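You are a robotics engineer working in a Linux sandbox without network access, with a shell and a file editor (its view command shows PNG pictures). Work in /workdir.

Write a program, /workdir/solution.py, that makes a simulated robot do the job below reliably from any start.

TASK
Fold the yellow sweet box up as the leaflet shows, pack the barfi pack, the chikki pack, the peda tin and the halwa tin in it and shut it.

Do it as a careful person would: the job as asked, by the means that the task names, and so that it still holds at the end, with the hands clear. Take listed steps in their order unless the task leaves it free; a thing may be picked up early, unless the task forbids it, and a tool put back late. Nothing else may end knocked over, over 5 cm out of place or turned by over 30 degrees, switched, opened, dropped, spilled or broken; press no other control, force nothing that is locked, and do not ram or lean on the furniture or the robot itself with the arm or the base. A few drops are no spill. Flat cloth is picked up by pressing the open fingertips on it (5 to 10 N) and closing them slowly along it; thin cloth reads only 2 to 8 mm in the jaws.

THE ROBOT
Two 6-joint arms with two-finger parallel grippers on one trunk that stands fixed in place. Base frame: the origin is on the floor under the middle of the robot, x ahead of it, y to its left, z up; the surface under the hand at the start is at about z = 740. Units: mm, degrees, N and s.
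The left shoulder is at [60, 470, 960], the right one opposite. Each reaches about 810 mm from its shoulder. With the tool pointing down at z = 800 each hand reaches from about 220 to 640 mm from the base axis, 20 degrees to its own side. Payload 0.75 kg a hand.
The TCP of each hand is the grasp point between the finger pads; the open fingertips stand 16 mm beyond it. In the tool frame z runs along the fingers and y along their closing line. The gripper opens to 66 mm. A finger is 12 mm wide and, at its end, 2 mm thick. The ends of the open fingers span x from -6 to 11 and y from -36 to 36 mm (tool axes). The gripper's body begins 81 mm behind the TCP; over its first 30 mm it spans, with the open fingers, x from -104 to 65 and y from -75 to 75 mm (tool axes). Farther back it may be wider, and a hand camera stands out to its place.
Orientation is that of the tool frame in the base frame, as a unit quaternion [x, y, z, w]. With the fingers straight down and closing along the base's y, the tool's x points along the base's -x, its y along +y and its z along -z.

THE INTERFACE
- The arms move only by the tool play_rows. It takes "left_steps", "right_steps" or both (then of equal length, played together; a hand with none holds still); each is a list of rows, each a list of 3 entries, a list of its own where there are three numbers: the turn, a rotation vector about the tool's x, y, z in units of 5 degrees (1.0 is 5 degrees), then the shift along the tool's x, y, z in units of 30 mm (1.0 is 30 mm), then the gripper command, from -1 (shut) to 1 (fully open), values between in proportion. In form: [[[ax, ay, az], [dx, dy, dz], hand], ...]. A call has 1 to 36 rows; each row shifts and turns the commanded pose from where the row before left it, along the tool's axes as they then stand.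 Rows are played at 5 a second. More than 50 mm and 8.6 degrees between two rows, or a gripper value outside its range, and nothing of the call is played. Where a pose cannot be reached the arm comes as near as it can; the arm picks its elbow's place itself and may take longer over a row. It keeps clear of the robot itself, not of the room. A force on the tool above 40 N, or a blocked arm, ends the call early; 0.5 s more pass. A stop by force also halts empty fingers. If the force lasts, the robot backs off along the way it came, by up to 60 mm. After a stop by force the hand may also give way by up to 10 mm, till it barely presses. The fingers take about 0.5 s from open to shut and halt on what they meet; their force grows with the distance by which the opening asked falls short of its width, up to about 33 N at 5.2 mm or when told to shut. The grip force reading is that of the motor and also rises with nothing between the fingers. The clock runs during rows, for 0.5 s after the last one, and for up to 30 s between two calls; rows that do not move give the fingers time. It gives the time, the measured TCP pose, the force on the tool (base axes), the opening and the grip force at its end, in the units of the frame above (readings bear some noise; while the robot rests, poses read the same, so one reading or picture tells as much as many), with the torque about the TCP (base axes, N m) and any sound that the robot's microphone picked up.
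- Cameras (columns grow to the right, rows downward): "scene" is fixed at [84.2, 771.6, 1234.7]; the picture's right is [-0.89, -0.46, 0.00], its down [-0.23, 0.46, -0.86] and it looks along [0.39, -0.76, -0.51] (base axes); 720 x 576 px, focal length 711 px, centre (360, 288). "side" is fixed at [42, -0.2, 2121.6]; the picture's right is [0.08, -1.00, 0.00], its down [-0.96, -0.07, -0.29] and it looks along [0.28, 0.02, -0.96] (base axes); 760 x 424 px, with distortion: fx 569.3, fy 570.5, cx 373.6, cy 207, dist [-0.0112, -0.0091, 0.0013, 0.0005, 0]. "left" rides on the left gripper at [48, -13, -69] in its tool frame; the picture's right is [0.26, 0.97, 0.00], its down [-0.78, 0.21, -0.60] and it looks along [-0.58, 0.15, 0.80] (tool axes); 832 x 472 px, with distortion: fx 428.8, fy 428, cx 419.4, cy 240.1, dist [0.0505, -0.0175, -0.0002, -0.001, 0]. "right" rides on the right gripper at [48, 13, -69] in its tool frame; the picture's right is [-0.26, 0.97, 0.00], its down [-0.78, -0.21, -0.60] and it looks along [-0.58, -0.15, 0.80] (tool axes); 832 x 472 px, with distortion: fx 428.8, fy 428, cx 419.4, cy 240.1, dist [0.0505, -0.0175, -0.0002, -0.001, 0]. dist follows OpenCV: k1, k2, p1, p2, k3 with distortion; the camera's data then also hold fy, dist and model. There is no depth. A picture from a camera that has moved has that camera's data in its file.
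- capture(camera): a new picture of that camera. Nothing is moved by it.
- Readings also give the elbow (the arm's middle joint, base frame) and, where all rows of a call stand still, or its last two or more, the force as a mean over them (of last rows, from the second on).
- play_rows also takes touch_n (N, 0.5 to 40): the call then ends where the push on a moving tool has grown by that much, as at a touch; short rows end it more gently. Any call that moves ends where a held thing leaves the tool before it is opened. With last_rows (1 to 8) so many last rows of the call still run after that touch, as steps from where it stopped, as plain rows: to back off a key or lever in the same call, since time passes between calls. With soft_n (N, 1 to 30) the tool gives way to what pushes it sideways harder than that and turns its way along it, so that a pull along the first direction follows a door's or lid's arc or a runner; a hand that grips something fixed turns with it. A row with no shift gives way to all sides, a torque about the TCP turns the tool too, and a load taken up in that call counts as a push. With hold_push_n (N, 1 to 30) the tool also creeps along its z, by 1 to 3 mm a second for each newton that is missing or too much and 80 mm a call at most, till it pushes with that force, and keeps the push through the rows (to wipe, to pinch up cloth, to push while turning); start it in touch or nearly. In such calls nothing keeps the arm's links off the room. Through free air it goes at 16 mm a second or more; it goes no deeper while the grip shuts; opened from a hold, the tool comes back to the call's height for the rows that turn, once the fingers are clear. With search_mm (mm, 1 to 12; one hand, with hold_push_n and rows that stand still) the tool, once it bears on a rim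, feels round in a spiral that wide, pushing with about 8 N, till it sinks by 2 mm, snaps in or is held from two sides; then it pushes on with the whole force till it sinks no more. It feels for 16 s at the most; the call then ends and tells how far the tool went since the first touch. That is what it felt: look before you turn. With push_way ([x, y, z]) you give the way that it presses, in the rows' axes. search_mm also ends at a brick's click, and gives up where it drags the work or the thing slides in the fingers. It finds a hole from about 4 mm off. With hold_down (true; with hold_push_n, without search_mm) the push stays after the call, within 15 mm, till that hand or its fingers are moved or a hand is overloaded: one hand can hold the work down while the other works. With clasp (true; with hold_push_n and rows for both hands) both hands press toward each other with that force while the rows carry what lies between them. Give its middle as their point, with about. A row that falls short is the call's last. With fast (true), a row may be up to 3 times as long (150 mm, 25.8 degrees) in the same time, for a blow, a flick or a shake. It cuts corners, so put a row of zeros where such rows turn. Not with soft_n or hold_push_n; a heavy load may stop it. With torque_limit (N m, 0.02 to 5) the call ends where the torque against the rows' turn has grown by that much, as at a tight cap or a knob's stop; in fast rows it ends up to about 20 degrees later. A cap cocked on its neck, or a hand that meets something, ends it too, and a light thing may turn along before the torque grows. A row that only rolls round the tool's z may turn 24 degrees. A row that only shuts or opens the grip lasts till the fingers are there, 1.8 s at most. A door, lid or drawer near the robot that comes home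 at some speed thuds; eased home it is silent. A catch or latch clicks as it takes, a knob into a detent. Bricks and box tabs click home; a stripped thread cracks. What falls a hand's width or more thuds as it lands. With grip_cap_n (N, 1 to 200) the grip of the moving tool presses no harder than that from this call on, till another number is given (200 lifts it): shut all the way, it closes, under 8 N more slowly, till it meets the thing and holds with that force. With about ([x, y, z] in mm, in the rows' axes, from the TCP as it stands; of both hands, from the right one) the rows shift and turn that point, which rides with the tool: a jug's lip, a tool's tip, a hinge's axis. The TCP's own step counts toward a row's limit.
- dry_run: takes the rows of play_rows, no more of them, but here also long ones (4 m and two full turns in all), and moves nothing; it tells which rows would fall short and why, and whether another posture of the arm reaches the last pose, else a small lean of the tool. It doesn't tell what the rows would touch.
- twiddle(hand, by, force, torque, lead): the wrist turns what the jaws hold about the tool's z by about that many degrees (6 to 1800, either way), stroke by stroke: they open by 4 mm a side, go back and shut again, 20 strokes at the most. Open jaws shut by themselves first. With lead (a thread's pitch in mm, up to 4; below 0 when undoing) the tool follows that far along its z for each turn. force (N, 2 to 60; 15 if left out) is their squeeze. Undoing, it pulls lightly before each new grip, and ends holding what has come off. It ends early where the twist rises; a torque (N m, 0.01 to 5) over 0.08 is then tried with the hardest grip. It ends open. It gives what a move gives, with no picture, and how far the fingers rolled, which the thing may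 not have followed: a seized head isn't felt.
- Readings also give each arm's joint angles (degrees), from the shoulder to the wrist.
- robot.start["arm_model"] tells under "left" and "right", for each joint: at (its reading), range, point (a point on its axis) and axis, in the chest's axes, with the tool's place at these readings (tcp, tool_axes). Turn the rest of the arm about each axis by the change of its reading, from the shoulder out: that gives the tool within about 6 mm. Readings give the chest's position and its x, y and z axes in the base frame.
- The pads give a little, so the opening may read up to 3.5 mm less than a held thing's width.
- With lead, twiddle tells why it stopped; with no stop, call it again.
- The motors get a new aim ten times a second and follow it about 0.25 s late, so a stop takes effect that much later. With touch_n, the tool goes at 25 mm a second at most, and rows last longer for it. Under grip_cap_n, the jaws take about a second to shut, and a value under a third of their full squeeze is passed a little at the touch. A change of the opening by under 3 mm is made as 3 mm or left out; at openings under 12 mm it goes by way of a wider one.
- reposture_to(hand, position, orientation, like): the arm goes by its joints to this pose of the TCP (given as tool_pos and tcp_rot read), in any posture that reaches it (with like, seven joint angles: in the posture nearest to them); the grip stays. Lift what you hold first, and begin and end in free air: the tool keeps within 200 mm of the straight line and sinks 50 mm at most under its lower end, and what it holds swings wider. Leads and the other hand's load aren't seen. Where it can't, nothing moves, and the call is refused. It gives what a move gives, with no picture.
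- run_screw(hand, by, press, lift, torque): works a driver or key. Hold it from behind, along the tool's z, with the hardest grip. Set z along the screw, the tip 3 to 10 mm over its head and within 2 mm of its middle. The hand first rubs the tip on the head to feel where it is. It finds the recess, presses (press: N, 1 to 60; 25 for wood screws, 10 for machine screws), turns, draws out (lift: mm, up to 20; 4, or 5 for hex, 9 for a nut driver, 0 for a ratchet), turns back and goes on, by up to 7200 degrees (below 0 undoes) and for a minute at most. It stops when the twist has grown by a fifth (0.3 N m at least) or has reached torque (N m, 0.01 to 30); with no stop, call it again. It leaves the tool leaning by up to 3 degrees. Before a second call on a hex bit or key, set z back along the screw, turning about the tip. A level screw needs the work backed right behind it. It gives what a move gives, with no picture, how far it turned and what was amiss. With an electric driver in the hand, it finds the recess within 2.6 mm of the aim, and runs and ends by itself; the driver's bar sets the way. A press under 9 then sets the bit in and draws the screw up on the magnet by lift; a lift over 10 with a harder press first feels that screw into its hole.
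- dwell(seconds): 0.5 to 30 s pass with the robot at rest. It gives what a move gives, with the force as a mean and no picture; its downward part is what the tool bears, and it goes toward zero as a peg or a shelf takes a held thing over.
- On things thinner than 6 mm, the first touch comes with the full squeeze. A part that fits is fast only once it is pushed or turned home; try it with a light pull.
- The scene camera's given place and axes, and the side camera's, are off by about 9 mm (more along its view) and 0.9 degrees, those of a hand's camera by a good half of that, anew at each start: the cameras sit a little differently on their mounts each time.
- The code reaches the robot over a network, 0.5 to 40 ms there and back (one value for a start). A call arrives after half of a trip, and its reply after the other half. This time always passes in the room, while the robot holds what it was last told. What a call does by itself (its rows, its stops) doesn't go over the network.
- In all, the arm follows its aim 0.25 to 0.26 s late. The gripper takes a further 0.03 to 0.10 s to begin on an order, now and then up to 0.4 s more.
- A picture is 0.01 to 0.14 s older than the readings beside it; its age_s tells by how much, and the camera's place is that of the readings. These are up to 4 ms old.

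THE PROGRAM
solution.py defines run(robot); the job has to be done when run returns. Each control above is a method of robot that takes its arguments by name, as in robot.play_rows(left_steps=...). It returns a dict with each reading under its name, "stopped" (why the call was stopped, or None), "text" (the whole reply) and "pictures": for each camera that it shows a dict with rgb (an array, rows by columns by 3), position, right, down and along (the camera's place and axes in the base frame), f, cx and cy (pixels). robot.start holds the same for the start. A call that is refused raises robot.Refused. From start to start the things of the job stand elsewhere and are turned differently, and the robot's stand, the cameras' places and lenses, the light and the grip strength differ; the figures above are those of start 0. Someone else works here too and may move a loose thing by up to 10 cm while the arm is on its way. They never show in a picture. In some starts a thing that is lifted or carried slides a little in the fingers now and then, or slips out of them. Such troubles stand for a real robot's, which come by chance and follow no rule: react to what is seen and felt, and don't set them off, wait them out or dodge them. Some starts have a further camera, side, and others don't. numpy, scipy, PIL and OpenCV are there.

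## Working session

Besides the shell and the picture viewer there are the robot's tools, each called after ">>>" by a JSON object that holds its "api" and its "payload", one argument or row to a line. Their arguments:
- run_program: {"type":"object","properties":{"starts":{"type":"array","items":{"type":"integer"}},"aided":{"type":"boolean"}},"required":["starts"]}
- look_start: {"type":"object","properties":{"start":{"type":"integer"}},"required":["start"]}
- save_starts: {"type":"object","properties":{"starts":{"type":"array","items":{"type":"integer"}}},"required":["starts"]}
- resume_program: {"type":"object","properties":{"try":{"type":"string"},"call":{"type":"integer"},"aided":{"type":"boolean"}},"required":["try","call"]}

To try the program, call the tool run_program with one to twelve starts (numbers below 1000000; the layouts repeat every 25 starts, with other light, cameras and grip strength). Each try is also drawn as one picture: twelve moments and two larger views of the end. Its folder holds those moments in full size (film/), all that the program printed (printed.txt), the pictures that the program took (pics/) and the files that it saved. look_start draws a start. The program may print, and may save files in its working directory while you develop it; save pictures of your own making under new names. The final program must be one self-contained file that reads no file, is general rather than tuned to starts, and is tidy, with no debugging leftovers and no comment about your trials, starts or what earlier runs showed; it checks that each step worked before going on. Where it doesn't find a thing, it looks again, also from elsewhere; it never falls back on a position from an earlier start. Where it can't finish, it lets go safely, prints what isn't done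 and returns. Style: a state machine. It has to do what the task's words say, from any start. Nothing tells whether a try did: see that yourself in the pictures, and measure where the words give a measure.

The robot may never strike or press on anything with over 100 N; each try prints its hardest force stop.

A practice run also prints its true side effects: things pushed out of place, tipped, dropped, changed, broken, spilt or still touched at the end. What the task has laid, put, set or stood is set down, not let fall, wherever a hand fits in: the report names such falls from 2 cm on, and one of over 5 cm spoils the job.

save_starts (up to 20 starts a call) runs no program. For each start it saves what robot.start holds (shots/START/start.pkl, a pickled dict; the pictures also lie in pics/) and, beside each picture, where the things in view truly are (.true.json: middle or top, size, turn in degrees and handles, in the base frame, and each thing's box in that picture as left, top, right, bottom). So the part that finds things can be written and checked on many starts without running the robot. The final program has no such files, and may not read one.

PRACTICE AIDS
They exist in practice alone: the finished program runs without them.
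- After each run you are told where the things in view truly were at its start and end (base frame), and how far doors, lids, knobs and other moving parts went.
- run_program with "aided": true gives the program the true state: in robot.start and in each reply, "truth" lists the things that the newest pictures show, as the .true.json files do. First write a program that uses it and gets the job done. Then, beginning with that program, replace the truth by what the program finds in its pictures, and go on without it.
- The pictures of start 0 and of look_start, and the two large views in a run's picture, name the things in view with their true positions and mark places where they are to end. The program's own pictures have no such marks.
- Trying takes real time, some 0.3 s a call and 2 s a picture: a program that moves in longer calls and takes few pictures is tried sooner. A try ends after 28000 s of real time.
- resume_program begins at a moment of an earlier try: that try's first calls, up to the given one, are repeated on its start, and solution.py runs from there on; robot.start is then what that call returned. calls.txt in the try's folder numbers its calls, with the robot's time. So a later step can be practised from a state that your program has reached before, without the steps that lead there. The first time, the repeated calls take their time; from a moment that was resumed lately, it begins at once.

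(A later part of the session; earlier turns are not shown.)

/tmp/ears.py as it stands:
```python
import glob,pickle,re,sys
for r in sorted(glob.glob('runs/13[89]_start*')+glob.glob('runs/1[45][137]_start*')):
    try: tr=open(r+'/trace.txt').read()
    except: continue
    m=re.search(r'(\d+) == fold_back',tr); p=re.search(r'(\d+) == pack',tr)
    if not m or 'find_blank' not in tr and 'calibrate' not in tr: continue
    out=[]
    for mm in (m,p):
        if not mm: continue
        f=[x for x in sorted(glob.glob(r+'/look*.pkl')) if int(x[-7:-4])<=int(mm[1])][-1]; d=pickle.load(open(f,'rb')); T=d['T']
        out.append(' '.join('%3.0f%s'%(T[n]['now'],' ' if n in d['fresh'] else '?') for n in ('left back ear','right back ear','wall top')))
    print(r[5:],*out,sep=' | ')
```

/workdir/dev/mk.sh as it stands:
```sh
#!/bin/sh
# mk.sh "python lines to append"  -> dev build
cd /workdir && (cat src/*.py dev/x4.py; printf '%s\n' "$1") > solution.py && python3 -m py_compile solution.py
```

```bash
cd /workdir; cat src/e_vision.py src/f_eyes.py
```

```text
# ---------------------------------------------------------------- pictures

class View:
    """A picture freed of lens distortion, where it was taken from, and which of its parts are hidden."""

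    def __init__(self, picture, position, axes, doubt):
        self.position, self.axes = position, axes
        self.doubt = np.repeat(doubt, 3)        # of its place (mm) and its axes (degrees)
        self.focal = np.array([picture["f"], picture.get("fy", picture["f"])])
        self.centre = np.array([picture["cx"], picture["cy"]])
        lens = np.array([[self.focal[0], 0, self.centre[0]], [0, self.focal[1], self.centre[1]], [0, 0, 1]])
        distortion = np.array(picture.get("dist", np.zeros(5)), float)
        self.rgb = cv2.GaussianBlur(cv2.undistort(picture["rgb"], lens, distortion).astype(np.float32), (0, 0), 0.8)
        red, green, blue = cv2.split(self.rgb)
        self.chroma = np.minimum(red, 1.25 * green) - blue
        self.yellow = (self.chroma > 0.42 * self.rgb.max(2) + 3).astype(np.uint8)
        inside = cv2.undistort(np.full(red.shape, 255, np.uint8), lens, distortion)
        self.hidden = cv2.dilate((inside < 250).astype(np.uint8), np.ones((5, 5)))

    def pose(self, error):
        return self.position + error[:3], rot(error[3:]) @ self.axes

    def project(self, points, error=np.zeros(6)):
        position, axes = self.pose(error)
        seen = (points - position) @ axes
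        return seen[:, :2] / np.maximum(seen[:, 2:], 5.0) * self.focal + self.centre

    def ground(self, pixels, height):
        """Where the rays through these pixels meet the level at that height above the table."""
        rays = np.c_[(pixels - self.centre) / self.focal, np.ones(len(pixels))] @ self.axes.T
        return self.position + rays * ((TABLE + height - self.position[2]) / np.minimum(rays[:, 2], -0.02))[:, None]

    def hide(self, points, margin):
        ahead = points[(points - self.position) @ self.axes[:, 2] > 5]
        if len(ahead) > 2:
            hull = cv2.convexHull(self.project(ahead).astype(np.int32))
            cv2.fillConvexPoly(self.hidden, hull, 1)
            cv2.polylines(self.hidden, [hull], True, 1, 2 * margin)


def sample(image, pixels, outside):
    x, y = (np.atleast_2d(pixels[..., k]).astype(np.float32) for k in (0, 1))
    return cv2.remap(image, x, y, cv2.INTER_LINEAR, borderValue=outside).reshape(pixels.shape[:-1])


class Rims:
    """Points along the outlines of the base, of its two slots and of the other panels."""

    def __init__(self, step):
        outlines = [panel[3] for panel in PANELS.values()]
        rims = [rim(outline, step) for outline in outlines[:1] + [SLOT, mirrored(SLOT)] + outlines[1:]]
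        counts = [len(points) for points in rims]
        self.points = np.vstack(rims)
        self.panel = np.repeat([0, 0] + list(range(len(PANELS))), counts)
        self.loops = np.split(np.arange(len(self.points)), np.cumsum(counts)[:-1])
        self.next = np.concatenate([np.roll(loop, -1) for loop in self.loops])

    def placed(self, frame, angles):
        """The points, and the normals of their panels, in the base frame."""
        turns, shifts = (np.array(part)[self.panel] for part in zip(*folded(angles).values()))
        return frame.place(np.einsum("nij,nj->ni", turns, self.points) + shifts), turns[:, :, 2] @ frame.axes.T

    def draw(self, pixels, shape):
        mask = np.zeros(shape, np.uint8)
        for k, loop in enumerate(self.loops):
            cv2.fillPoly(mask, [np.round(pixels[loop] * 8).astype(np.int32)], int(k not in (1, 2)), shift=3)
        return mask


COARSE, FINE = Rims(40.0), Rims(4.0)
# The angles to search for each kind of crease: folded further, a panel lies within the outline of the others.
RANGES = {"front": (-3, 93), "top": (-3, 95), "inner": (-3, 135), "back": (-3, 93), "lid": (-3, 95), "flap": (-3, 72),
          "side": (-3, 98), "ear": (-50, 95), "wing": (-3, 103)}


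class Fit:
    """Fits the box's place and angles, and the cameras' errors, to the yellow outlines in some views."""

    def __init__(self, views, frame, angles, frame_doubt, angle_doubts):
        self.views, self.lid_side = views, frame.lid_side
        self.prior = np.r_[frame.origin[:2], frame.yaw, [angles.get(name, 0.0) for name in CREASES], np.zeros(6 * len(views))]
        self.doubt = np.concatenate([frame_doubt, [angle_doubts.get(name, 0.01) for name in CREASES]]
                                    + [view.doubt for view in views])
        self.values = self.prior.copy()
        self.first_view = 3 + len(CREASES)
        self.ranges = np.vstack([[(-np.inf, np.inf)] * 3, [RANGES[name.split()[-1]] for name in CREASES], [(-np.inf, np.inf)] * 6 * len(views)])
        self.small = [((view.yellow[2::4, 2::4] > 0), view.hidden[2::4, 2::4] == 0) for view in views]
        self.information, self.agreement = None, 0.0

    def box(self, values=None):
        values = self.values if values is None else values
        return Frame(*values[:3], self.lid_side), dict(zip(CREASES, values[3:]))

    def pixels(self, rims, values):
        """In each view, the outlines of those faces that the panels turn to it."""
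        points, normals = rims.placed(*self.box(values))
        for view, error in zip(self.views, values[self.first_view:].reshape(-1, 6)):
            facing = np.sign(((view.position - points) * normals).sum(1, keepdims=True))
            yield view.project(points + CARD / 2 * facing * normals, error)

    def cost(self, values):
        cost = 3 * np.sum(((values - self.prior) / self.doubt) ** 2)
        for pixels, (yellow, free) in zip(self.pixels(COARSE, values), self.small):
            drawn = COARSE.draw((pixels - 2) / 4, yellow.shape) > 0
            cost += np.count_nonzero(drawn & free & ~yellow) - np.count_nonzero(drawn & yellow)
        return cost

    def search(self):
        """Bring the areas to overlap, one doubtful value after the other, in ever smaller steps."""
        loose = np.flatnonzero(self.doubt > 3.5)
        best = self.cost(self.values)
        for scale, counts in ((0.5, range(-5, 6)), (0.5, (-1, 1)), (0.25, (-2, -1, 1, 2)), (0.25, (-1, 1)), (0.1, (-2, -1, 1, 2)),
                              (0.1, (-1, 1)), (0.04, (-2, -1, 1, 2))):
            for k in loose:
                start = self.values.copy()
                for count in counts:
                    trial = start.copy()
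                    trial[k] += count * scale * self.doubt[k]
                    cost = self.cost(trial) if self.ranges[k, 0] < trial[k] < self.ranges[k, 1] else np.inf
                    if cost < best:
                        best, self.values = cost, trial
        return best

    def edges(self, view, pixels, reach):
        """For the points on the drawn outline: their numbers, their normals, their distances to the outline seen (nan: none),
        and whether the picture bears them out."""
        tangent = pixels[FINE.next] - pixels
        length = np.linalg.norm(tangent, axis=1)
        normal = tangent[:, ::-1] * (1, -1) / np.maximum(length, 1e-6)[:, None]
        middle = pixels + tangent / 2
        drawn = FINE.draw(pixels, view.hidden.shape).astype(np.float32)
        before, after = (sample(drawn, middle + side * 2.5 * normal, 0.5) for side in (-1, 1))
        normal *= np.sign(before - after)[:, None]
        chosen = np.flatnonzero((np.abs(before - after) > 0.8) & (length > 0.7) & (length < 40)
                                & (sample(view.hidden, middle, 1) == 0))
        if not len(chosen):
            return chosen, normal[chosen], np.zeros(0), np.zeros(0, bool)
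        steps = np.arange(-reach - 2, reach + 2.5)
        along = middle[chosen, None] + steps[:, None] * normal[chosen, None]
        chroma, yellow, hidden = sample(view.chroma, along, 0), sample(view.yellow, along, 0), sample(view.hidden, along, 1)
        drop = chroma[:, :-2] - chroma[:, 2:]
        early, peak, late = drop[:, :-2], drop[:, 1:-1], drop[:, 2:]
        found = ((peak >= early) & (peak > late) & (chroma[:, 4:] < 0.55 * chroma[:, :-4] - 3)
                 & (yellow[:, :-4] > 0) & (hidden[:, 4:] == 0))
        offsets = np.where(found, steps[2:-2] + (late - early) / np.maximum(4 * peak - 2 * early - 2 * late, 1e-6), np.inf)
        nearest = offsets[np.arange(len(chosen)), np.abs(offsets).argmin(1)]
        borne_out = (np.abs(nearest) < 3) | (yellow[:, reach - 3] > yellow[:, reach + 6])
        return chosen, normal[chosen], np.where(np.isfinite(nearest), nearest, np.nan), borne_out

    def refine(self, reaches=(24, 16, 12, 8, 6, 4, 4)):
        """Draw the outlines onto the edges that are seen."""
        free = np.flatnonzero(self.doubt > 0.02)
        for reach in reaches:
            now = list(self.pixels(FINE, self.values))
            moved = [list(self.pixels(FINE, self.values + 0.01 * (np.arange(len(self.values)) == k))) for k in free]
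            slopes, offsets, agreeing = [], [], 0
            for index, view in enumerate(self.views):
                chosen, normal, offset, borne_out = self.edges(view, now[index], reach)
                agreeing += np.count_nonzero(borne_out)
                change = np.array([pixels[index] - now[index] for pixels in moved]) / 0.01
                slopes.append(((change[:, chosen] + change[:, FINE.next[chosen]]) / 2 * normal).sum(2).T)
                offsets.append(offset)
            slope, offset = np.vstack(slopes), np.concatenate(offsets)
            self.agreement = agreeing / max(len(offset), 40)
            slope, offset = slope[np.isfinite(offset)], offset[np.isfinite(offset)]
            step, firmness = np.zeros(len(free)), self.doubt[free] ** -2.0
            for _ in range(4):
                weights = 0.2 / (1 + ((offset - slope @ step) / (reach / 4)) ** 2) * min(1.0, 6 / reach)
                self.information = slope.T @ (slope * weights[:, None])
                step = np.linalg.solve(self.information + np.diag(firmness),
                                       slope.T @ (weights * offset) + firmness * (self.prior - self.values)[free])
            self.values[free] += step
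        return self


def find_leaflet(view):
    """Points all over the sloping leaflet, placed by the two large pictures at its foot; none if these are not seen."""
    _, _, stats, centres = cv2.connectedComponentsWithStats(view.yellow)
    marks = [(area, mark) for area, mark in zip(stats[:, 4], view.ground(centres, 43)) if 100 < area < 5000 and LEAFLET < mark[0] < 900]
    pairs = [(min(area, second_area), left, right) for (area, left), (second_area, right) in itertools.permutations(marks, 2)
             if 160 < left[1] - right[1] < 270 and abs(left[0] - right[0]) < 80]
    if not pairs:
        return np.zeros((0, 3))
    _, left, right = max(pairs, key=lambda pair: pair[0])
    across = left - right
    upwards = cos(60) * np.cross(across, UP) + sin(60) * np.linalg.norm(across) * UP
    return np.array([right + a * across + u * upwards for a in np.linspace(-0.62, 1.57, 20) for u in np.linspace(-0.23, 1.23, 13)])


class Sweet:
    """A pack or a tin: its look, its size, and where it was last seen."""

    def __init__(self, name, hues, saturation, size):
        self.name, self.hues, self.saturation = name, hues, saturation
        length, width, height = self.length, self.width, self.height = size
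        self.round = length == width
        self.radius = width / 2 if self.round else np.hypot(length, width) / 2
        self.place, self.yaw, self.held_by, self.viewed, self.packed = None, 0.0, None, False, False
        self.missed_at = np.zeros(2)        # where a hand that came to take it last failed to see it
        if self.round:
            ring = np.array([(cos(a), sin(a), 0) for a in range(0, 360, 10)])
            self.corners = np.vstack([ring * (width / 2 - 1), ring * (width / 2 - 2) + height * UP])
        else:
            self.corners = np.array([(x * length / 2, y * width / 2, z * height) for x in (-1, 1) for y in (-1, 1) for z in (0, 1)])

    def points(self, x, y, yaw, floor=0.0):
        return self.corners @ rot_z(yaw).T + (x, y, TABLE + floor)

    def surface(self):
        if self.place is None:
            return np.zeros((0, 3))
        corners = self.points(*self.place, self.yaw)
        return corners[::3] if self.round else ((corners[:, None] + corners) / 2).reshape(-1, 3)

    def colour(self, view, on_card, purities):
        """The pixels of its colour; on the card, without the dark or thin patches that shade and blur give that hue."""
        hue, saturation, value = cv2.split(cv2.cvtColor(view.rgb, cv2.COLOR_RGB2HSV))
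        low, high = self.hues
        mask = ((hue - low) % 360 < high - low) & (saturation > self.saturation + purities[0]) & (saturation * value > 8)
        strong = mask & (saturation > self.saturation + purities[1])
        if on_card:
            bright = mask & (value > 0.55 * cv2.dilate(cv2.erode(value * strong, np.ones((3, 3))), np.ones((81, 81))))
            mask = cv2.morphologyEx(bright.astype(np.uint8), cv2.MORPH_OPEN, np.ones((3, 3))) > 0
        return mask & (cv2.dilate(cv2.erode(strong.astype(np.uint8), np.ones((2, 2))), np.ones((9, 9))) > 0)

    def finds(self, view, floor=0.0):
        """Where it may be, best first. If nothing fits well, it tries paler colour, for shade and glare,
        and then purer colour, for wood of a like hue behind it."""
        found = []
        for purities in ((0, 0.11), (-0.08, -0.02), (0.14, 0.17), (0.28, 0.31)):
            found += self.fits(view, self.colour(view, floor > 0, purities), floor)
            if min((miss for miss, _ in found), default=np.inf) < 3:
                break
        found.sort(key=lambda find: find[0])
        return [find for k, find in enumerate(found) if all(np.linalg.norm(find[1][:2] - pose[:2]) > 15 for _, pose in found[:k])]

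    def fits(self, view, mask, floor):
        """For each patch of the mask: how badly its outline fits there (mm), and the x, y and yaw that fit best."""
        found = []
        ways = np.array([(cos(a), sin(a)) for a in range(0, 360, 10)])
        count, labels = cv2.connectedComponents(cv2.dilate(mask.astype(np.uint8), np.ones((9, 9))))
        for label in range(1, count):
            pixels = np.argwhere(mask & (labels == label))[:, ::-1]
            middle = view.ground((pixels.min(0) + pixels.max(0))[None] / 2, floor + self.height / 2)[0]
            scale = (middle - view.position) @ view.axes[:, 2] / view.focal[0]
            if not (180 < middle[0] < 850 and abs(middle[1]) < 620 and 150 < len(pixels) * scale ** 2 < 6000):
                continue
            reach = (pixels @ ways.T).max(0) + 0.3
            open_ways = sample(view.hidden, pixels[(pixels @ ways.T).argmax(0)] + 3 * ways, 1) == 0

            def misses(pose):
                miss = ((view.project(self.points(*pose, floor)) @ ways.T).max(0) - reach) * scale
                return np.where(open_ways, miss, np.minimum(miss, 0) + 0.05 * miss)

            best = min((least_squares(misses, (*middle[:2], yaw), loss="soft_l1", max_nfev=15)
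                        for yaw in ((0,) if self.round else range(0, 180, 30))), key=lambda solution: solution.cost)
            fill = len(pixels) / cv2.contourArea(cv2.convexHull(view.project(self.points(*best.x, floor)).astype(np.float32)))
            if fill > 0.15:
                found.append((np.sqrt(np.mean(best.fun ** 2)) + 6 * np.mean(~open_ways), best.x))
        return found


def list_sweets():
    return [Sweet("barfi pack", (80, 160), 0.19, (62, 44, 22)), Sweet("chikki pack", (-15, 11), 0.34, (62, 40, 20)),
            Sweet("peda tin", (205, 245), 0.29, (50, 50, 22)), Sweet("halwa tin", (11, 29), 0.44, (50, 50, 22))]


class Eyes:
    """Takes pictures, and keeps what is known of the cameras' true places."""

    def __init__(self, rig):
        self.rig = rig
        self.mounts = {}
        for hand, arm in rig.arms.items():
            picture = rig.robot.start["pictures"][hand]
            self.mounts[hand] = (arm.read_tool.T @ (np.array(picture["position"]) - arm.read_tcp) + TO_TCP * UP,
                                 arm.read_tool.T @ camera_axes(picture))
        picture = rig.robot.start["pictures"]["scene"]
        self.scene = (np.array(picture["position"], float), camera_axes(picture))
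        self.finger_margin = 45

    def camera(self, hand, q, errors=None):
        """Place and axes of a hand's camera at these joint readings."""
        arm = self.rig.arms[hand]
        errors = arm.errors if errors is None else errors
        wrist, tool = arm.wrist(q, errors)
        shift, axes = self.mounts[hand]
        return wrist + tool @ (shift + errors[6:9]), tool @ rot(errors[9:12]) @ axes

    def spot(self, hand, target, bearing, slope, distance, roll=0.0):
        """The spot from which the hand's camera, at that bearing and slope from the target, sees it beyond the fingers."""
        shift, axes = self.mounts[hand]
        eye = target + distance * (sin(slope) * heading(bearing) + cos(slope) * UP)
        along, right = -sin(slope - 9) * heading(bearing) - cos(slope - 9) * UP, heading(bearing + 90)
        tool = rot(along * roll) @ np.array([right, np.cross(along, right), along]).T @ axes.T
        return Spot(eye - tool @ (shift - TO_TIP * UP), tool, 66)

    def survey(self, hand, frame, count):
        """Spots all over the flat blank with joint angles as unlike as may be, in the order of the wrist's roll."""
        spots = [self.spot(hand, frame.place((0, y, 0)), *sight) for y in (-60, 50, 160)
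                 for sight in itertools.product(range(0, 360, 30), (16, 38, 60), (230, 320), (-18, 0, 18))]
        spots = [spot for spot in spots if spot.tip[2] > TABLE + 75 and SIGN[hand] * spot.tip[1] < 150
                 and (spot.points() @ (1, 0, -0.55)).max() < LEAFLET - 0.55 * TABLE - 30
                 and spot.points()[:, 0].min() > BENCH + 20 and self.rig.room(hand, [spot]) > 15]
        joints = np.array([self.rig.arms[hand].joints_for(spot.tip, spot.tool) for spot in spots])
        scaled, chosen = joints / joints.std(0), [int(joints[:, 5].argmin())]
        while len(chosen) < count:
            chosen.append(int(np.linalg.norm(scaled[:, None] - scaled[chosen], axis=2).min(1).argmax()))
        return [spots[k] for k in sorted(chosen, key=lambda k: joints[k, 5])]

    def take(self, name, doubt=(1.0, 0.15)):
        return self.view(name, self.rig.robot.capture(camera=name)["pictures"][name], doubt)

    def view(self, name, picture, doubt):
        view = View(picture, *(self.camera(name, self.rig.arms[name].q) if name in HANDS else self.scene), doubt)
        ball = 42.0 * np.vstack([np.eye(3), -np.eye(3)])
        for hand, arm in self.rig.arms.items():
            spot = self.rig.actual(hand)
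            for side in (-1, 1):
                for k in range(len(FINGER) - 1):
                    view.hide(spot.tip + finger_points(spot.opening, side, FINGER[k:k + 2]) @ spot.tool.T,
                              self.finger_margin if hand == name else 5)
            if hand != name:
                wrist, _, elbow, _ = forward(hand, arm.q + arm.errors[:6])
                for body in (spot.points()[48:], np.vstack([wrist + ball, elbow + ball]), np.vstack([elbow + ball, shoulder(hand) + ball])):
                    view.hide(body, 5)
        return view

    def calibrate(self, sightings, frame, scene_view):
        """Finds the arms' and cameras' errors, and returns the blank's true place, from where the cameras stood over it."""
        def misses(values):
            true = Frame(*values[-3:], frame.lid_side)
            back = frame.axes @ true.axes.T
            errors, result = dict(zip(HANDS, values[:-3].reshape(2, -1))), []
            for hand, q, (seen_position, seen_axes), weights in sightings:
                position, axes = self.camera(hand, q, errors[hand])
                miss = weights @ np.r_[frame.place(true.local(position)) - seen_position, rot_vector(back @ axes @ seen_axes.T)]
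                result.append(miss / (1 + miss @ miss / 25) ** 0.4 if robust else miss)
            return np.r_[np.concatenate(result), values[:-3] / np.tile(ARM_DOUBT, 2)]

        values = np.r_[np.zeros(2 * len(ARM_DOUBT)), frame.origin[:2], frame.yaw]
        for robust in (False, True):
            values = least_squares(misses, values, max_nfev=8, xtol=1e-4).x
        for arm, errors in zip(self.rig.arms.values(), values[:-3].reshape(2, -1)):
            arm.errors = errors
        frame = Frame(*values[-3:], frame.lid_side)
        scene_view.doubt = np.repeat([9.0, 0.9], 3)
        seen = sighting(scene_view, frame)
        self.scene, self.finger_margin = seen[0] if seen else self.scene, 12
        return frame


def camera_axes(picture):
    u, _, v = np.linalg.svd(np.array([picture["right"], picture["down"], picture["along"]], float).T)
    return u @ v


def sighting(view, frame):
    """The camera's pose as the flat blank shows it, and the weights of its errors; None if the blank doesn't fit."""
    fit = Fit([view], frame, {}, (0.01, 0.01, 0.01), {})
    fit.search()
    fit.refine((40, 30, 24, 16, 12, 8, 6, 4, 4))
    if fit.agreement < 0.7:
        return None
    spread = np.linalg.inv(fit.information + np.diag(view.doubt ** -2.0)) + np.diag(np.repeat([0.5, 0.1], 3) ** 2)
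    return view.pose(fit.values[-6:]), np.linalg.inv(np.linalg.cholesky(spread))
```

```bash
cd /workdir; sed -i "s#glob.glob('runs/13\[89\]_start\*')+glob.glob('runs/1\[45\]\[137\]_start\*')#sum((glob.glob('runs/'+a+'_start*') for a in sys.argv[1:]),[])#" /tmp/ears.py; cat /tmp/ears.py | head -3; sh dev/mk.sh "STRICT=0"
```

```text
import glob,pickle,re,sys
for r in sorted(sum((glob.glob('runs/'+a+'_start*') for a in sys.argv[1:]),[])):
    try: tr=open(r+'/trace.txt').read()
```

>>> {"api": "run_program", "payload": {
  "starts": [217,221,122,144],
  "aided": true
}}

```text
start 217: the program ran to its end; ended at 1815 s after 718 calls; force stops 0; side effects: none; picture: runs/161_start217/film.png
truly, at the start (base frame, mm): yellow sweet box middle [434.0, 8.0, 741.0], turned -151.0 degrees; barfi pack middle [412.0, -322.0, 751.0], turned -109.0 degrees; yellow sweet box inside top [435.0, 7.0, 743.0], turned -151.0 degrees; chikki pack middle [653.0, -400.0, 750.0], turned -80.0 degrees; peda tin middle [543.0, 407.0, 751.0], turned -70.0 degrees; halwa tin middle [585.0, 283.0, 751.0], turned -109.0 degrees; yellow sweet box right back ear middle [388.0, -129.0, 741.0], turned to 0.0 degrees (shut 90.0, open 0.0); yellow sweet box right lid wing middle [444.0, -207.0, 741.0], turned to 0.0 degrees (shut 90.0, open 0.0); yellow sweet box right side middle [340.0, -44.0, 741.0], turned to -0.0 degrees (shut 90.0, open 0.0); yellow sweet box lid middle [526.0, -157.0, 741.0], turned to 0.0 degrees (shut 90.0, open 0.0); yellow sweet box back wall middle [481.0, -77.0, 741.0], turned to -0.0 degrees (shut 90.0, open 0.0); yellow sweet box inner wall middle [358.0, 143.0, 741.0], turned to 0.0 degrees (shut 90.0, open 0.0); yellow sweet box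 lid flap middle [569.0, -233.0, 741.0], turned to 0.0 degrees (shut 90.0, open 0.0); yellow sweet box wall top middle [372.0, 118.0, 741.0], turned to -0.0 degrees (shut 90.0, open 0.0); yellow sweet box front wall middle [386.0, 93.0, 741.0], turned to -0.0 degrees (shut 90.0, open 0.0); yellow sweet box right front ear middle [293.0, 41.0, 741.0], turned to -0.0 degrees (shut 90.0, open 0.0)
truly, at the end (base frame, mm): yellow sweet box middle [375.0, -4.0, 741.0], turned 179.0 degrees; barfi pack middle [409.0, 12.0, 754.0], turned 179.0 degrees; yellow sweet box inside top [375.0, -6.0, 743.0], turned 179.0 degrees; chikki pack middle [337.0, 13.0, 753.0], turned 0.0 degrees; peda tin middle [409.0, -44.0, 754.0], turned -71.0 degrees; halwa tin middle [344.0, -42.0, 754.0], turned -109.0 degrees; yellow sweet box back wall middle [374.0, -77.0, 767.0], turned to 87.7 degrees (shut 90.0, open 0.0); yellow sweet box wall top middle [376.0, 64.0, 793.0], turned to 87.1 degrees (shut 90.0, open 0.0); yellow sweet box left back ear middle [427.0, -73.0, 767.0], turned to 89.6 degrees (shut 90.0, open 0.0); yellow sweet box front wall middle [376.0, 68.0, 767.0], turned to 89.4 degrees (shut 90.0, open 0.0); yellow sweet box inner wall middle [376.0, 60.0, 768.0], turned to 92.3 degrees (shut 90.0, open 0.0); yellow sweet box left front ear middle [428.0, 63.0, 767.0], turned to 89.6 degrees (shut 90.0, open 0.0); yellow sweet box right front ear middle [323.0, 65.0, 767.0], turned to 89.6 degrees (shut 90.0, open 0.0); yellow sweet box lid flap middle [376.0, 56.0, 767.0], turned to 85.1 degrees (shut 90.0, open 0.0); yellow sweet box lid middle [375.0, -11.0, 790.0], turned to 94.4 degrees (shut 90.0, open 0.0); yellow sweet box left lid wing middle [450.0, -10.0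, 771.0], turned to 96.2 degrees (shut 90.0, open 0.0)
truly, parts that move: yellow sweet box right back ear turns from 90 (shut) to 0 (open) degrees: 0 at the start, -72.6 to 169.6 on the way, 89.5 at the end; yellow sweet box right lid wing turns from 90 (shut) to 0 (open) degrees: 0 at the start, 0 to 165.9 on the way, 97.1 at the end; yellow sweet box right side turns from 90 (shut) to 0 (open) degrees: -0 at the start, -0 to 159.1 on the way, 89.2 at the end; yellow sweet box lid turns from 90 (shut) to 0 (open) degrees: 0 at the start, -0.9 to 94.5 on the way, 94.4 at the end; yellow sweet box back wall turns from 90 (shut) to 0 (open) degrees: -0 at the start, -1.2 to 90.6 on the way, 87.7 at the end; yellow sweet box inner wall turns from 90 (shut) to 0 (open) degrees: 0 at the start, 0 to 131.2 on the way, 92.3 at the end; yellow sweet box lid flap turns from 90 (shut) to 0 (open) degrees: 0 at the start, 0 to 114.2 on the way, 85.1 at the end; yellow sweet box wall top turns from 90 (shut) to 0 (open) degrees: -0 at the start, -0 to 90 on the way, 87.1 at the end
334 seat >> stopped in row 3 (left hand): the held thing left the tool; the commanded pose is now th
528 stopped: the barfi pack is no longer where it was seen
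DONE 718 t=1815 {'bring the box to its place of work': 6, 'prise up the far side': 2, 'prise up the

start 221: the program ran to its end; ended at 1465 s after 572 calls; force stops 0; side effects: none; picture: runs/161_start221/film.png
truly, at the start (base frame, mm): yellow sweet box middle [370.0, -77.0, 741.0], turned 7.0 degrees; barfi pack middle [404.0, -307.0, 751.0], turned 23.0 degrees; yellow sweet box inside top [369.0, -75.0, 743.0], turned 7.0 degrees; chikki pack middle [509.0, -328.0, 750.0], turned 89.0 degrees; peda tin middle [336.0, 309.0, 751.0], turned 85.0 degrees; halwa tin middle [435.0, 345.0, 751.0], turned 28.0 degrees; yellow sweet box front wall middle [382.0, -173.0, 741.0], turned to -0.0 degrees (shut 90.0, open 0.0); yellow sweet box wall top middle [385.0, -202.0, 741.0], turned to -0.0 degrees (shut 90.0, open 0.0); yellow sweet box inner wall middle [389.0, -230.0, 741.0], turned to -0.0 degrees (shut 90.0, open 0.0); yellow sweet box left front ear middle [275.0, -186.0, 741.0], turned to -0.0 degrees (shut 90.0, open 0.0); yellow sweet box right front ear middle [488.0, -160.0, 741.0], turned to -0.0 degrees (shut 90.0, open 0.0); yellow sweet box lid middle [346.0, 111.0, 741.0], turned to -0.0 degrees (shut 90.0, open 0.0); yellow sweet box left side middle [263.0, -90.0, 741.0], turned to -0.0 degrees (shut 90.0, open 0.0); yellow sweet box lid flap middle [336.0, 198.0, 741.0], turned to 0.0 degrees (shut 90.0, open 0.0); yellow sweet box right side middle [476.0, -63.0, 741.0], turned to -0.0 degrees (shut 90.0, open 0.0); yellow sweet box left lid wing middle [251.0, 103.0, 741.0], turned to 0.0 degrees (shut 90.0, open 0.0)
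truly, at the end (base frame, mm): yellow sweet box middle [370.0, 0.0, 741.0], turned 0.0 degrees; barfi pack middle [407.0, -18.0, 754.0], turned -1.0 degrees; yellow sweet box inside top [370.0, 2.0, 743.0], turned 0.0 degrees; peda tin middle [402.0, 36.0, 754.0], turned 84.0 degrees; halwa tin middle [338.0, 37.0, 754.0], turned 28.0 degrees; yellow sweet box wall top middle [370.0, -69.0, 792.0], turned to 93.1 degrees (shut 90.0, open 0.0); yellow sweet box back wall middle [371.0, 73.0, 767.0], turned to 87.6 degrees (shut 90.0, open 0.0); yellow sweet box front wall middle [370.0, -72.0, 767.0], turned to 89.5 degrees (shut 90.0, open 0.0); yellow sweet box right back ear middle [423.0, 68.0, 767.0], turned to 89.8 degrees (shut 90.0, open 0.0); yellow sweet box left back ear middle [317.0, 69.0, 767.0], turned to 89.6 degrees (shut 90.0, open 0.0); yellow sweet box inner wall middle [370.0, -65.0, 767.0], turned to 87.2 degrees (shut 90.0, open 0.0); yellow sweet box right front ear middle [422.0, -69.0, 767.0], turned to 89.6 degrees (shut 90.0, open 0.0); yellow sweet box left front ear middle [317.0, -68.0, 767.0], turned to 89.6 degrees (shut 90.0, open 0.0); yellow sweet box lid flap middle [370.0, -61.0, 770.0], turned to 85.6 degrees (shut 90.0, open 0.0); yellow sweet box lid middle [370.0, 7.0, 792.0], turned to 92.9 degrees (shut 90.0, open 0.0); yellow sweet box right lid wing middle [447.0, 4.0, 773.0], turned to 90.5 degrees (shut 90.0, open 0.0)
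truly, parts that move: yellow sweet box front wall turns from 90 (shut) to 0 (open) degrees: -0 at the start, -0.2 to 90.6 on the way, 89.5 at the end; yellow sweet box wall top turns from 90 (shut) to 0 (open) degrees: -0 at the start, -0 to 95.1 on the way, 93.1 at the end; yellow sweet box inner wall turns from 90 (shut) to 0 (open) degrees: -0 at the start, -0 to 137.4 on the way, 87.2 at the end; yellow sweet box left front ear turns from 90 (shut) to 0 (open) degrees: -0 at the start, -69.2 to 172 on the way, 89.6 at the end; yellow sweet box right front ear turns from 90 (shut) to 0 (open) degrees: -0 at the start, -70.9 to 172 on the way, 89.6 at the end; yellow sweet box lid turns from 90 (shut) to 0 (open) degrees: -0 at the start, -1 to 95.1 on the way, 92.9 at the end; yellow sweet box left side turns from 90 (shut) to 0 (open) degrees: -0 at the start, -0 to 158 on the way, 89.5 at the end; yellow sweet box lid flap turns from 90 (shut) to 0 (open) degrees: 0 at the start, 0 to 118.2 on the way, 85.6 at the end
287 seat >> heard: click, click | stopped in row 3 (right hand): the held thing left the tool; the c
DONE 572 t=1465 {'bring the box to its place of work': 3, 'prise up the inner': 2, 'prise up the far

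start 122: the program ran to its end; ended at 1401 s after 543 calls; force stops 0; side effects: none; picture: runs/161_start122/film.png
truly, at the start (base frame, mm): yellow sweet box middle [469.0, -41.0, 741.0], turned -175.0 degrees; barfi pack middle [353.0, -370.0, 751.0], turned 134.0 degrees; yellow sweet box inside top [469.0, -42.0, 743.0], turned -175.0 degrees; chikki pack middle [471.0, -476.0, 750.0], turned 173.0 degrees; peda tin middle [383.0, 290.0, 751.0], turned 2.0 degrees; halwa tin middle [601.0, 262.0, 751.0], turned -42.0 degrees; yellow sweet box right front ear middle [354.0, 47.0, 741.0], turned to -0.0 degrees (shut 90.0, open 0.0); yellow sweet box wall top middle [458.0, 85.0, 741.0], turned to -0.0 degrees (shut 90.0, open 0.0); yellow sweet box inner wall middle [456.0, 113.0, 741.0], turned to -0.0 degrees (shut 90.0, open 0.0); yellow sweet box front wall middle [461.0, 56.0, 741.0], turned to -0.0 degrees (shut 90.0, open 0.0); yellow sweet box right side middle [362.0, -50.0, 741.0], turned to -0.0 degrees (shut 90.0, open 0.0); yellow sweet box left front ear middle [567.0, 66.0, 741.0], turned to -0.0 degrees (shut 90.0, open 0.0); yellow sweet box right back ear middle [371.0, -146.0, 741.0], turned to 0.0 degrees (shut 90.0, open 0.0); yellow sweet box right lid wing middle [390.0, -241.0, 741.0], turned to 0.0 degrees (shut 90.0, open 0.0); yellow sweet box left side middle [576.0, -31.0, 741.0], turned to -0.0 degrees (shut 90.0, open 0.0); yellow sweet box back wall middle [478.0, -138.0, 741.0], turned to -0.0 degrees (shut 90.0, open 0.0)
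truly, at the end (base frame, mm): yellow sweet box middle [377.0, -13.0, 741.0], turned 179.0 degrees; barfi pack middle [414.0, 7.0, 754.0], turned 179.0 degrees; yellow sweet box inside top [377.0, -15.0, 743.0], turned 179.0 degrees; chikki pack middle [340.0, 4.0, 753.0], turned 179.0 degrees; peda tin middle [413.0, -55.0, 754.0], turned 10.0 degrees; halwa tin middle [348.0, -51.0, 754.0], turned -42.0 degrees; yellow sweet box back wall middle [376.0, -86.0, 767.0], turned to 87.5 degrees (shut 90.0, open 0.0); yellow sweet box left back ear middle [429.0, -82.0, 767.0], turned to 89.5 degrees (shut 90.0, open 0.0); yellow sweet box wall top middle [378.0, 56.0, 792.0], turned to 93.6 degrees (shut 90.0, open 0.0); yellow sweet box right back ear middle [323.0, -81.0, 767.0], turned to 89.4 degrees (shut 90.0, open 0.0); yellow sweet box front wall middle [378.0, 59.0, 767.0], turned to 89.5 degrees (shut 90.0, open 0.0); yellow sweet box inner wall middle [378.0, 52.0, 767.0], turned to 86.0 degrees (shut 90.0, open 0.0); yellow sweet box left front ear middle [431.0, 55.0, 767.0], turned to 89.6 degrees (shut 90.0, open 0.0); yellow sweet box right front ear middle [326.0, 56.0, 767.0], turned to 89.6 degrees (shut 90.0, open 0.0); yellow sweet box lid flap middle [378.0, 47.0, 772.0], turned to 87.1 degrees (shut 90.0, open 0.0); yellow sweet box lid middle [377.0, -20.0, 793.0], turned to 92.2 degrees (shut 90.0, open 0.0)
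truly, parts that move: yellow sweet box right front ear turns from 90 (shut) to 0 (open) degrees: -0 at the start, -70.8 to 172 on the way, 89.6 at the end; yellow sweet box wall top turns from 90 (shut) to 0 (open) degrees: -0 at the start, -0 to 94.8 on the way, 93.6 at the end; yellow sweet box inner wall turns from 90 (shut) to 0 (open) degrees: -0 at the start, -0 to 136.4 on the way, 86 at the end; yellow sweet box front wall turns from 90 (shut) to 0 (open) degrees: -0 at the start, -0.2 to 90.6 on the way, 89.5 at the end; yellow sweet box right side turns from 90 (shut) to 0 (open) degrees: -0 at the start, -0 to 158.5 on the way, 89.7 at the end; yellow sweet box left front ear turns from 90 (shut) to 0 (open) degrees: -0 at the start, -67 to 172 on the way, 89.6 at the end; yellow sweet box right back ear turns from 90 (shut) to 0 (open) degrees: 0 at the start, -70.8 to 167 on the way, 89.4 at the end; yellow sweet box right lid wing turns from 90 (shut) to 0 (open) degrees: 0 at the start, 0 to 164.6 on the way, 92.2 at the end
240 seat >> stopped in row 1 (left hand): the held thing left the tool; the commanded pose is now th
DONE 543 t=1401 {'bring the box to its place of work': 3, 'prise up the far wing': 2}

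start 144: the program ran to its end; ended at 1527 s after 597 calls; force stops 0; side effects: none; picture: runs/161_start144/film.png
truly, at the start (base frame, mm): yellow sweet box middle [470.0, -42.0, 741.0], turned -162.0 degrees; barfi pack middle [378.0, -393.0, 751.0], turned 90.0 degrees; yellow sweet box inside top [470.0, -43.0, 743.0], turned -162.0 degrees; chikki pack middle [383.0, -482.0, 750.0], turned -2.0 degrees; peda tin middle [495.0, 317.0, 751.0], turned -177.0 degrees; halwa tin middle [378.0, 230.0, 751.0], turned -83.0 degrees; yellow sweet box right lid wing middle [439.0, -254.0, 741.0], turned to 0.0 degrees (shut 90.0, open 0.0); yellow sweet box right back ear middle [398.0, -167.0, 741.0], turned to 0.0 degrees (shut 90.0, open 0.0); yellow sweet box right front ear middle [338.0, 18.0, 741.0], turned to -0.0 degrees (shut 90.0, open 0.0); yellow sweet box inner wall middle [421.0, 105.0, 741.0], turned to -0.0 degrees (shut 90.0, open 0.0); yellow sweet box wall top middle [430.0, 78.0, 741.0], turned to -0.0 degrees (shut 90.0, open 0.0); yellow sweet box front wall middle [439.0, 51.0, 741.0], turned to -0.0 degrees (shut 90.0, open 0.0); yellow sweet box lid middle [529.0, -221.0, 741.0], turned to 0.0 degrees (shut 90.0, open 0.0); yellow sweet box back wall middle [500.0, -134.0, 741.0], turned to -0.0 degrees (shut 90.0, open 0.0); yellow sweet box lid flap middle [556.0, -304.0, 741.0], turned to 0.0 degrees (shut 90.0, open 0.0); yellow sweet box right side middle [368.0, -75.0, 741.0], turned to -0.0 degrees (shut 90.0, open 0.0)
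truly, at the end (base frame, mm): yellow sweet box middle [374.0, -4.0, 741.0], turned 179.0 degrees; barfi pack middle [406.0, 12.0, 754.0], turned 180.0 degrees; yellow sweet box inside top [374.0, -6.0, 743.0], turned 179.0 degrees; chikki pack middle [336.0, 13.0, 753.0], turned -1.0 degrees; peda tin middle [405.0, -39.0, 754.0], turned -178.0 degrees; halwa tin middle [341.0, -42.0, 754.0], turned -81.0 degrees; yellow sweet box wall top middle [375.0, 64.0, 793.0], turned to 89.4 degrees (shut 90.0, open 0.0); yellow sweet box back wall middle [373.0, -77.0, 767.0], turned to 87.7 degrees (shut 90.0, open 0.0); yellow sweet box left back ear middle [426.0, -73.0, 767.0], turned to 90.3 degrees (shut 90.0, open 0.0); yellow sweet box right back ear middle [320.0, -71.0, 767.0], turned to 90.4 degrees (shut 90.0, open 0.0); yellow sweet box front wall middle [375.0, 68.0, 767.0], turned to 89.4 degrees (shut 90.0, open 0.0); yellow sweet box inner wall middle [375.0, 61.0, 767.0], turned to 89.8 degrees (shut 90.0, open 0.0); yellow sweet box left front ear middle [427.0, 64.0, 767.0], turned to 89.6 degrees (shut 90.0, open 0.0); yellow sweet box right front ear middle [322.0, 65.0, 767.0], turned to 89.6 degrees (shut 90.0, open 0.0); yellow sweet box lid flap middle [375.0, 56.0, 768.0], turned to 86.1 degrees (shut 90.0, open 0.0); yellow sweet box lid middle [374.0, -11.0, 791.0], turned to 93.6 degrees (shut 90.0, open 0.0)
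truly, parts that move: yellow sweet box right lid wing turns from 90 (shut) to 0 (open) degrees: 0 at the start, 0 to 159.5 on the way, 93.3 at the end; yellow sweet box right back ear turns from 90 (shut) to 0 (open) degrees: 0 at the start, -70.5 to 166.9 on the way, 90.4 at the end; yellow sweet box right front ear turns from 90 (shut) to 0 (open) degrees: -0 at the start, -70.5 to 172 on the way, 89.6 at the end; yellow sweet box inner wall turns from 90 (shut) to 0 (open) degrees: -0 at the start, -0 to 135.9 on the way, 89.8 at the end; yellow sweet box wall top turns from 90 (shut) to 0 (open) degrees: -0 at the start, -0 to 93.9 on the way, 89.4 at the end; yellow sweet box front wall turns from 90 (shut) to 0 (open) degrees: -0 at the start, -0.2 to 90.6 on the way, 89.4 at the end; yellow sweet box lid turns from 90 (shut) to 0 (open) degrees: 0 at the start, -1 to 93.7 on the way, 93.6 at the end; yellow sweet box back wall turns from 90 (shut) to 0 (open) degrees: -0 at the start, -0.3 to 90.6 on the way, 87.7 at the end
90 carry >> stopped in row 5 (left hand): the held thing left the tool; the commanded pose is now th
Starting the step 'fold sides' over: stopped in row 5 (left hand): the held thing left the tool; the
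298 seat >> stopped in row 1 (left hand): the held thing left the tool; the commanded pose is now th
DONE 597 t=1527 {'bring the box to its place of work': 4, 'prise up the near side': 2, 'prise up the
```

```bash
cd /workdir; python3 /tmp/ears.py 161; python3 /tmp/ears.py 151 157 | head -20; grep -v '!call' runs/161_start217/trace.txt | cut -c1-170 | sed -n 1,200p
```

```text
161_start122 |  99   95   92  |  98   95   94 
161_start144 |  98   95   92  |  98   95   90 
161_start217 |  96   97   89  |  96   96   87 
161_start221 |  99   99   94  |  99   99   92 
151_start122 |  88   87   90  |  89   87   86 
151_start126 |  89   86   92  |  89   87   87 
151_start127 |  87   89   91  |  87   89   86 
151_start138 |  89   86   92  |  89   86   88 
151_start142 |  88   89   92  |  89   89   88 
151_start144 |  89   85   91  |  89   85   85 
157_start217 |  88   79   89  |  89   88   77 
4 == calibrate t=6
69 == find_sweets t=174
70 == view_sweets t=174
72 peer barfi [ 411. -322.] 0.6:[ 409. -322.   71.] e [-2.6 -0.3] 0 z 11.0 t 0
77 peer chikk [432.   7.]
79 peer chikk [340. 360.]
81 peer chikk [520. 360.]
84 peer chikk [680. 360.] 7.2:[700. 545.  82.] e [ 47.3 945.3] -18 z 10.0 t 0
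86 peer chikk [700. 545.] 15.1:[734. 626.  53.] e [  80.9 1026. ] -47 z 10.0 t 0
88 peer chikk [ 340. -360.]
90 peer chikk [ 520. -360.] 7.7:[ 641. -406.   82.] e [-12.4  -5.8] -18 z 10.0 t 0
92 peer chikk [ 641. -406.] 0.6:[ 651. -399.  100.] e [-2.4  0.9] 0 z 10.0 t 0
94 peer peda  [540. 403.] 0.3:[541. 403.   2.] e [-1.9 -3.9]  z 11.0 t 0
96 peer halwa [583. 279.] 0.2:[583. 280.   1.] e [-2.4 -3. ]  z 11.0 t 0
102 look 0.89 [432 7 29] e-2.2,-0.9,0.2
102 == fold_sides t=252
104 peer barfi [ 409. -322.] 0.6:[ 410. -322.   71.] e [-2.  -0.2] 0 z 11.0 t 0
107 above barfi 2.3:[0.7 0.7] 0
117 peer barfi [ 455. -351.] 0.6:[ 455. -351.   70.] e [-1.5  0.2] -1 z 11.0 t 0
122 look 0.90 [432 7 29] e-2.0,-0.9,0.2
132 look 0.93 [394 25 11] e-1.7,-1.1,0.1
142 look 0.93 [394 26 7] e-1.9,-1.2,0.1
152 look 0.93 [395 26 5] e-2.4,-0.7,0.3
166 look 0.94 [394 26 5] e-2.7,-1.0,0.2 to=9(1) in=7(17)
180 look 0.93 [395 26 5] e-1.7,-0.5,0.2 ns=20(21)
194 look 0.94 [394 27 6] e-1.6,-1.4,-0.3 fs=7(8)
208 look 0.92 [394 27 6] e-2.4,-0.4,-0.2 fs=25(26)
231 look 0.93 [392 26 7] e-2.3,-1.8,-0.2 to=14(1) in=2(16) fs=87(88) ffe=-19(-19) fbe=-19(-19) ns=94(94) nfe=-42(-40) nbe=-40(-40)
231 == fold_ears t=575
248 look 0.93 [393 25 8] e-2.0,-1.0,-0.1 ffe=97(99)
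258 look 0.94 [396 25 4] e-2.3,-1.3,0.2
275 look 0.97 [398 22 2] e-1.9,-0.9,0.2 ns=88(88) nfe=98(99) nbe=-27(-27)
291 look 0.97 [401 24 2] e-2.1,-1.3,-0.2 ns=91(91) nbe=83(97)
308 look 0.95 [401 26 -0] e-2.0,-2.0,-0.5 fbe=118(97) nbe=75(97)
308 == roll_front t=791
319 look 0.96 [403 25 -1] e-1.8,-1.7,-0.3 ffe=129(98) fbe=121(97) ns=85(85) nbe=80(97)
334 seat >> stopped in row 3 (left hand): the held thing left the tool; the commanded pose is now the measured one
338 wait >> heard: click, click
351 look 0.99 [408 23 -1] e-1.7,-2.7,-0.1 fr=90(89) to=90(89) in=90(90) ffe=83(90) fbe=96(96) ns=89(89) nfe=85(90) nbe=91(97)
351 == fold_back t=890
361 look 0.99 [400 59 -1] e-1.4,-2.1,0.5 ffe=90(90) nfe=90(90)
375 look 0.99 [400 58 -0] e-2.2,-2.5,-0.5 fl=26(28) fbe=91(96)
397 look 0.98 [398 60 -1] e-1.6,-2.3,0.4 ba=3(4) fl=59(59)
397 == fold_wings t=1005
411 look 0.98 [398 60 -1] e-2.3,-3.1,0.3 fbe=89(96) nbe=71(97) nw=28(29)
425 look 0.98 [396 60 -1] e-2.6,-2.9,-0.3 fbe=92(96) fw=11(12) nbe=92(97)
439 look 0.97 [398 60 -2] e-1.1,-2.5,0.5 fw=34(36)
470 look 0.98 [400 59 -4] e-2.5,-3.2,0.1 fw=82(83) nbe=82(96) nw=96(95)
489 look 0.98 [400 58 -4] e-2.5,-3.9,0.1 ba=7(7) fw=96(96) nbe=85(96)
489 == raise_lid t=1250
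499 look 0.99 [373 -14 -0] e-2.0,-2.4,-0.2 to=90(85) in=90(94) nbe=95(96)
519 look 0.98 [372 -13 -0] e-2.0,-1.6,-0.3 ba=30(30) fbe=109(96) nbe=82(96)
519 == pack t=1333
522 peer barfi [ 455. -351.] 0.6:[ 456. -351.   70.] e [-1.4 -0.1] -1 z 11.0 t 0
527 above barfi 3.8:[-29.4  67.6] -1
528 stopped: the barfi pack is no longer where it was seen
Starting the step 'pack' over: the barfi pack is no longer where it was seen
537 look 0.98 [372 -13 -0] e-1.7,-1.9,-0.3 fbe=88(96) nbe=92(96)
540 peer barfi [ 456. -351.] 1.8:[ 426. -285.   68.] e [-1.2 -0.8] -1 z 11.0 t 0
544 peer barfi [ 426. -285.] 0.6:[ 426. -285.   69.] e [-1.2 -0.6] 0 z 11.0 t 0
549 above barfi 0.7:[-0.6 -0.5] 0
561 look 0.98 [372 -12 -0] e-2.0,-1.5,-0.3 nbe=85(96)
564 peer barfi [ 455. -351.] 0.7:[ 452. -352.   69.] e [-2.5 -0.1] 0 z 11.0 t 0
569 above barfi 2.4:[1.4 1. ] 0
582 look 0.98 [372 -13 -0] e-1.7,-1.7,-0.3 fbe=91(96)
586 peer barfi [407.   3.] 1.4:[405.   4. 179.] e [-2.6 -2.2] 0 z 14.0 t 0
589 peer chikk [ 651. -399.] 0.7:[ 651. -400.  100.] e [-1.9  0.3] 0 z 10.0 t 0
595 above chikk 3.3:[ 1.1 -0.5] 1
607 look 0.98 [372 -13 -0] e-1.8,-2.0,-0.3
610 peer chikk [ 500. -351.] 0.4:[ 502. -349.   99.] e [-1.3 -0.5] 0 z 10.0 t 0
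615 above chikk 2.1:[-0.3 -1.7] -0
628 look 0.99 [372 -12 -0] e-2.1,-1.4,-0.3 fbe=88(96)
631 peer chikk [336.   4.] 1.3:[335.   4.   0.] e [-1.2 -2.4] 0 z 13.0 t 0
636 peer peda  [541. 403.] 0.2:[541. 403.   1.] e [-2.3 -3.6]  z 11.0 t 0
642 above peda  0.2:[0.3 1.1] -12
656 look 0.99 [373 -12 -0] e-1.5,-1.3,-0.4 fbe=106(93)
660 peer peda  [402. -50.] 4.1:[ 401.  -51. -125.] e [-3.5 -1.6]  z 14.0 t 0
664 peer halwa [583. 280.] 0.4:[583. 280.   0.] e [-1.8 -3.5]  z 11.0 t 0
671 above halwa 1.3:[-0.8  3.3] -0
685 look 0.99 [372 -13 -0] e-2.2,-1.8,-0.4 fbe=86(93) nbe=86(94)
688 peer halwa [342. -49.] 0.8:[341. -49.  41.] e [-3.  -0.6]  z 14.0 t 0
688 == shut t=1731
717 look 0.91 [373 -6 -1] e-1.9,-2.1,0.5 ba=89(88) li=93(94) fl=90(85) fs=93(89) fbe=70(90) ns=93(89) nbe=112(90)
DONE 718 t=1815 {'bring the box to its place of work': 6, 'prise up the far side': 2, 'prise up the far wing': 2, 'fold the far wing': 2, 'pack the barfi pack': 3, 'pack 
```

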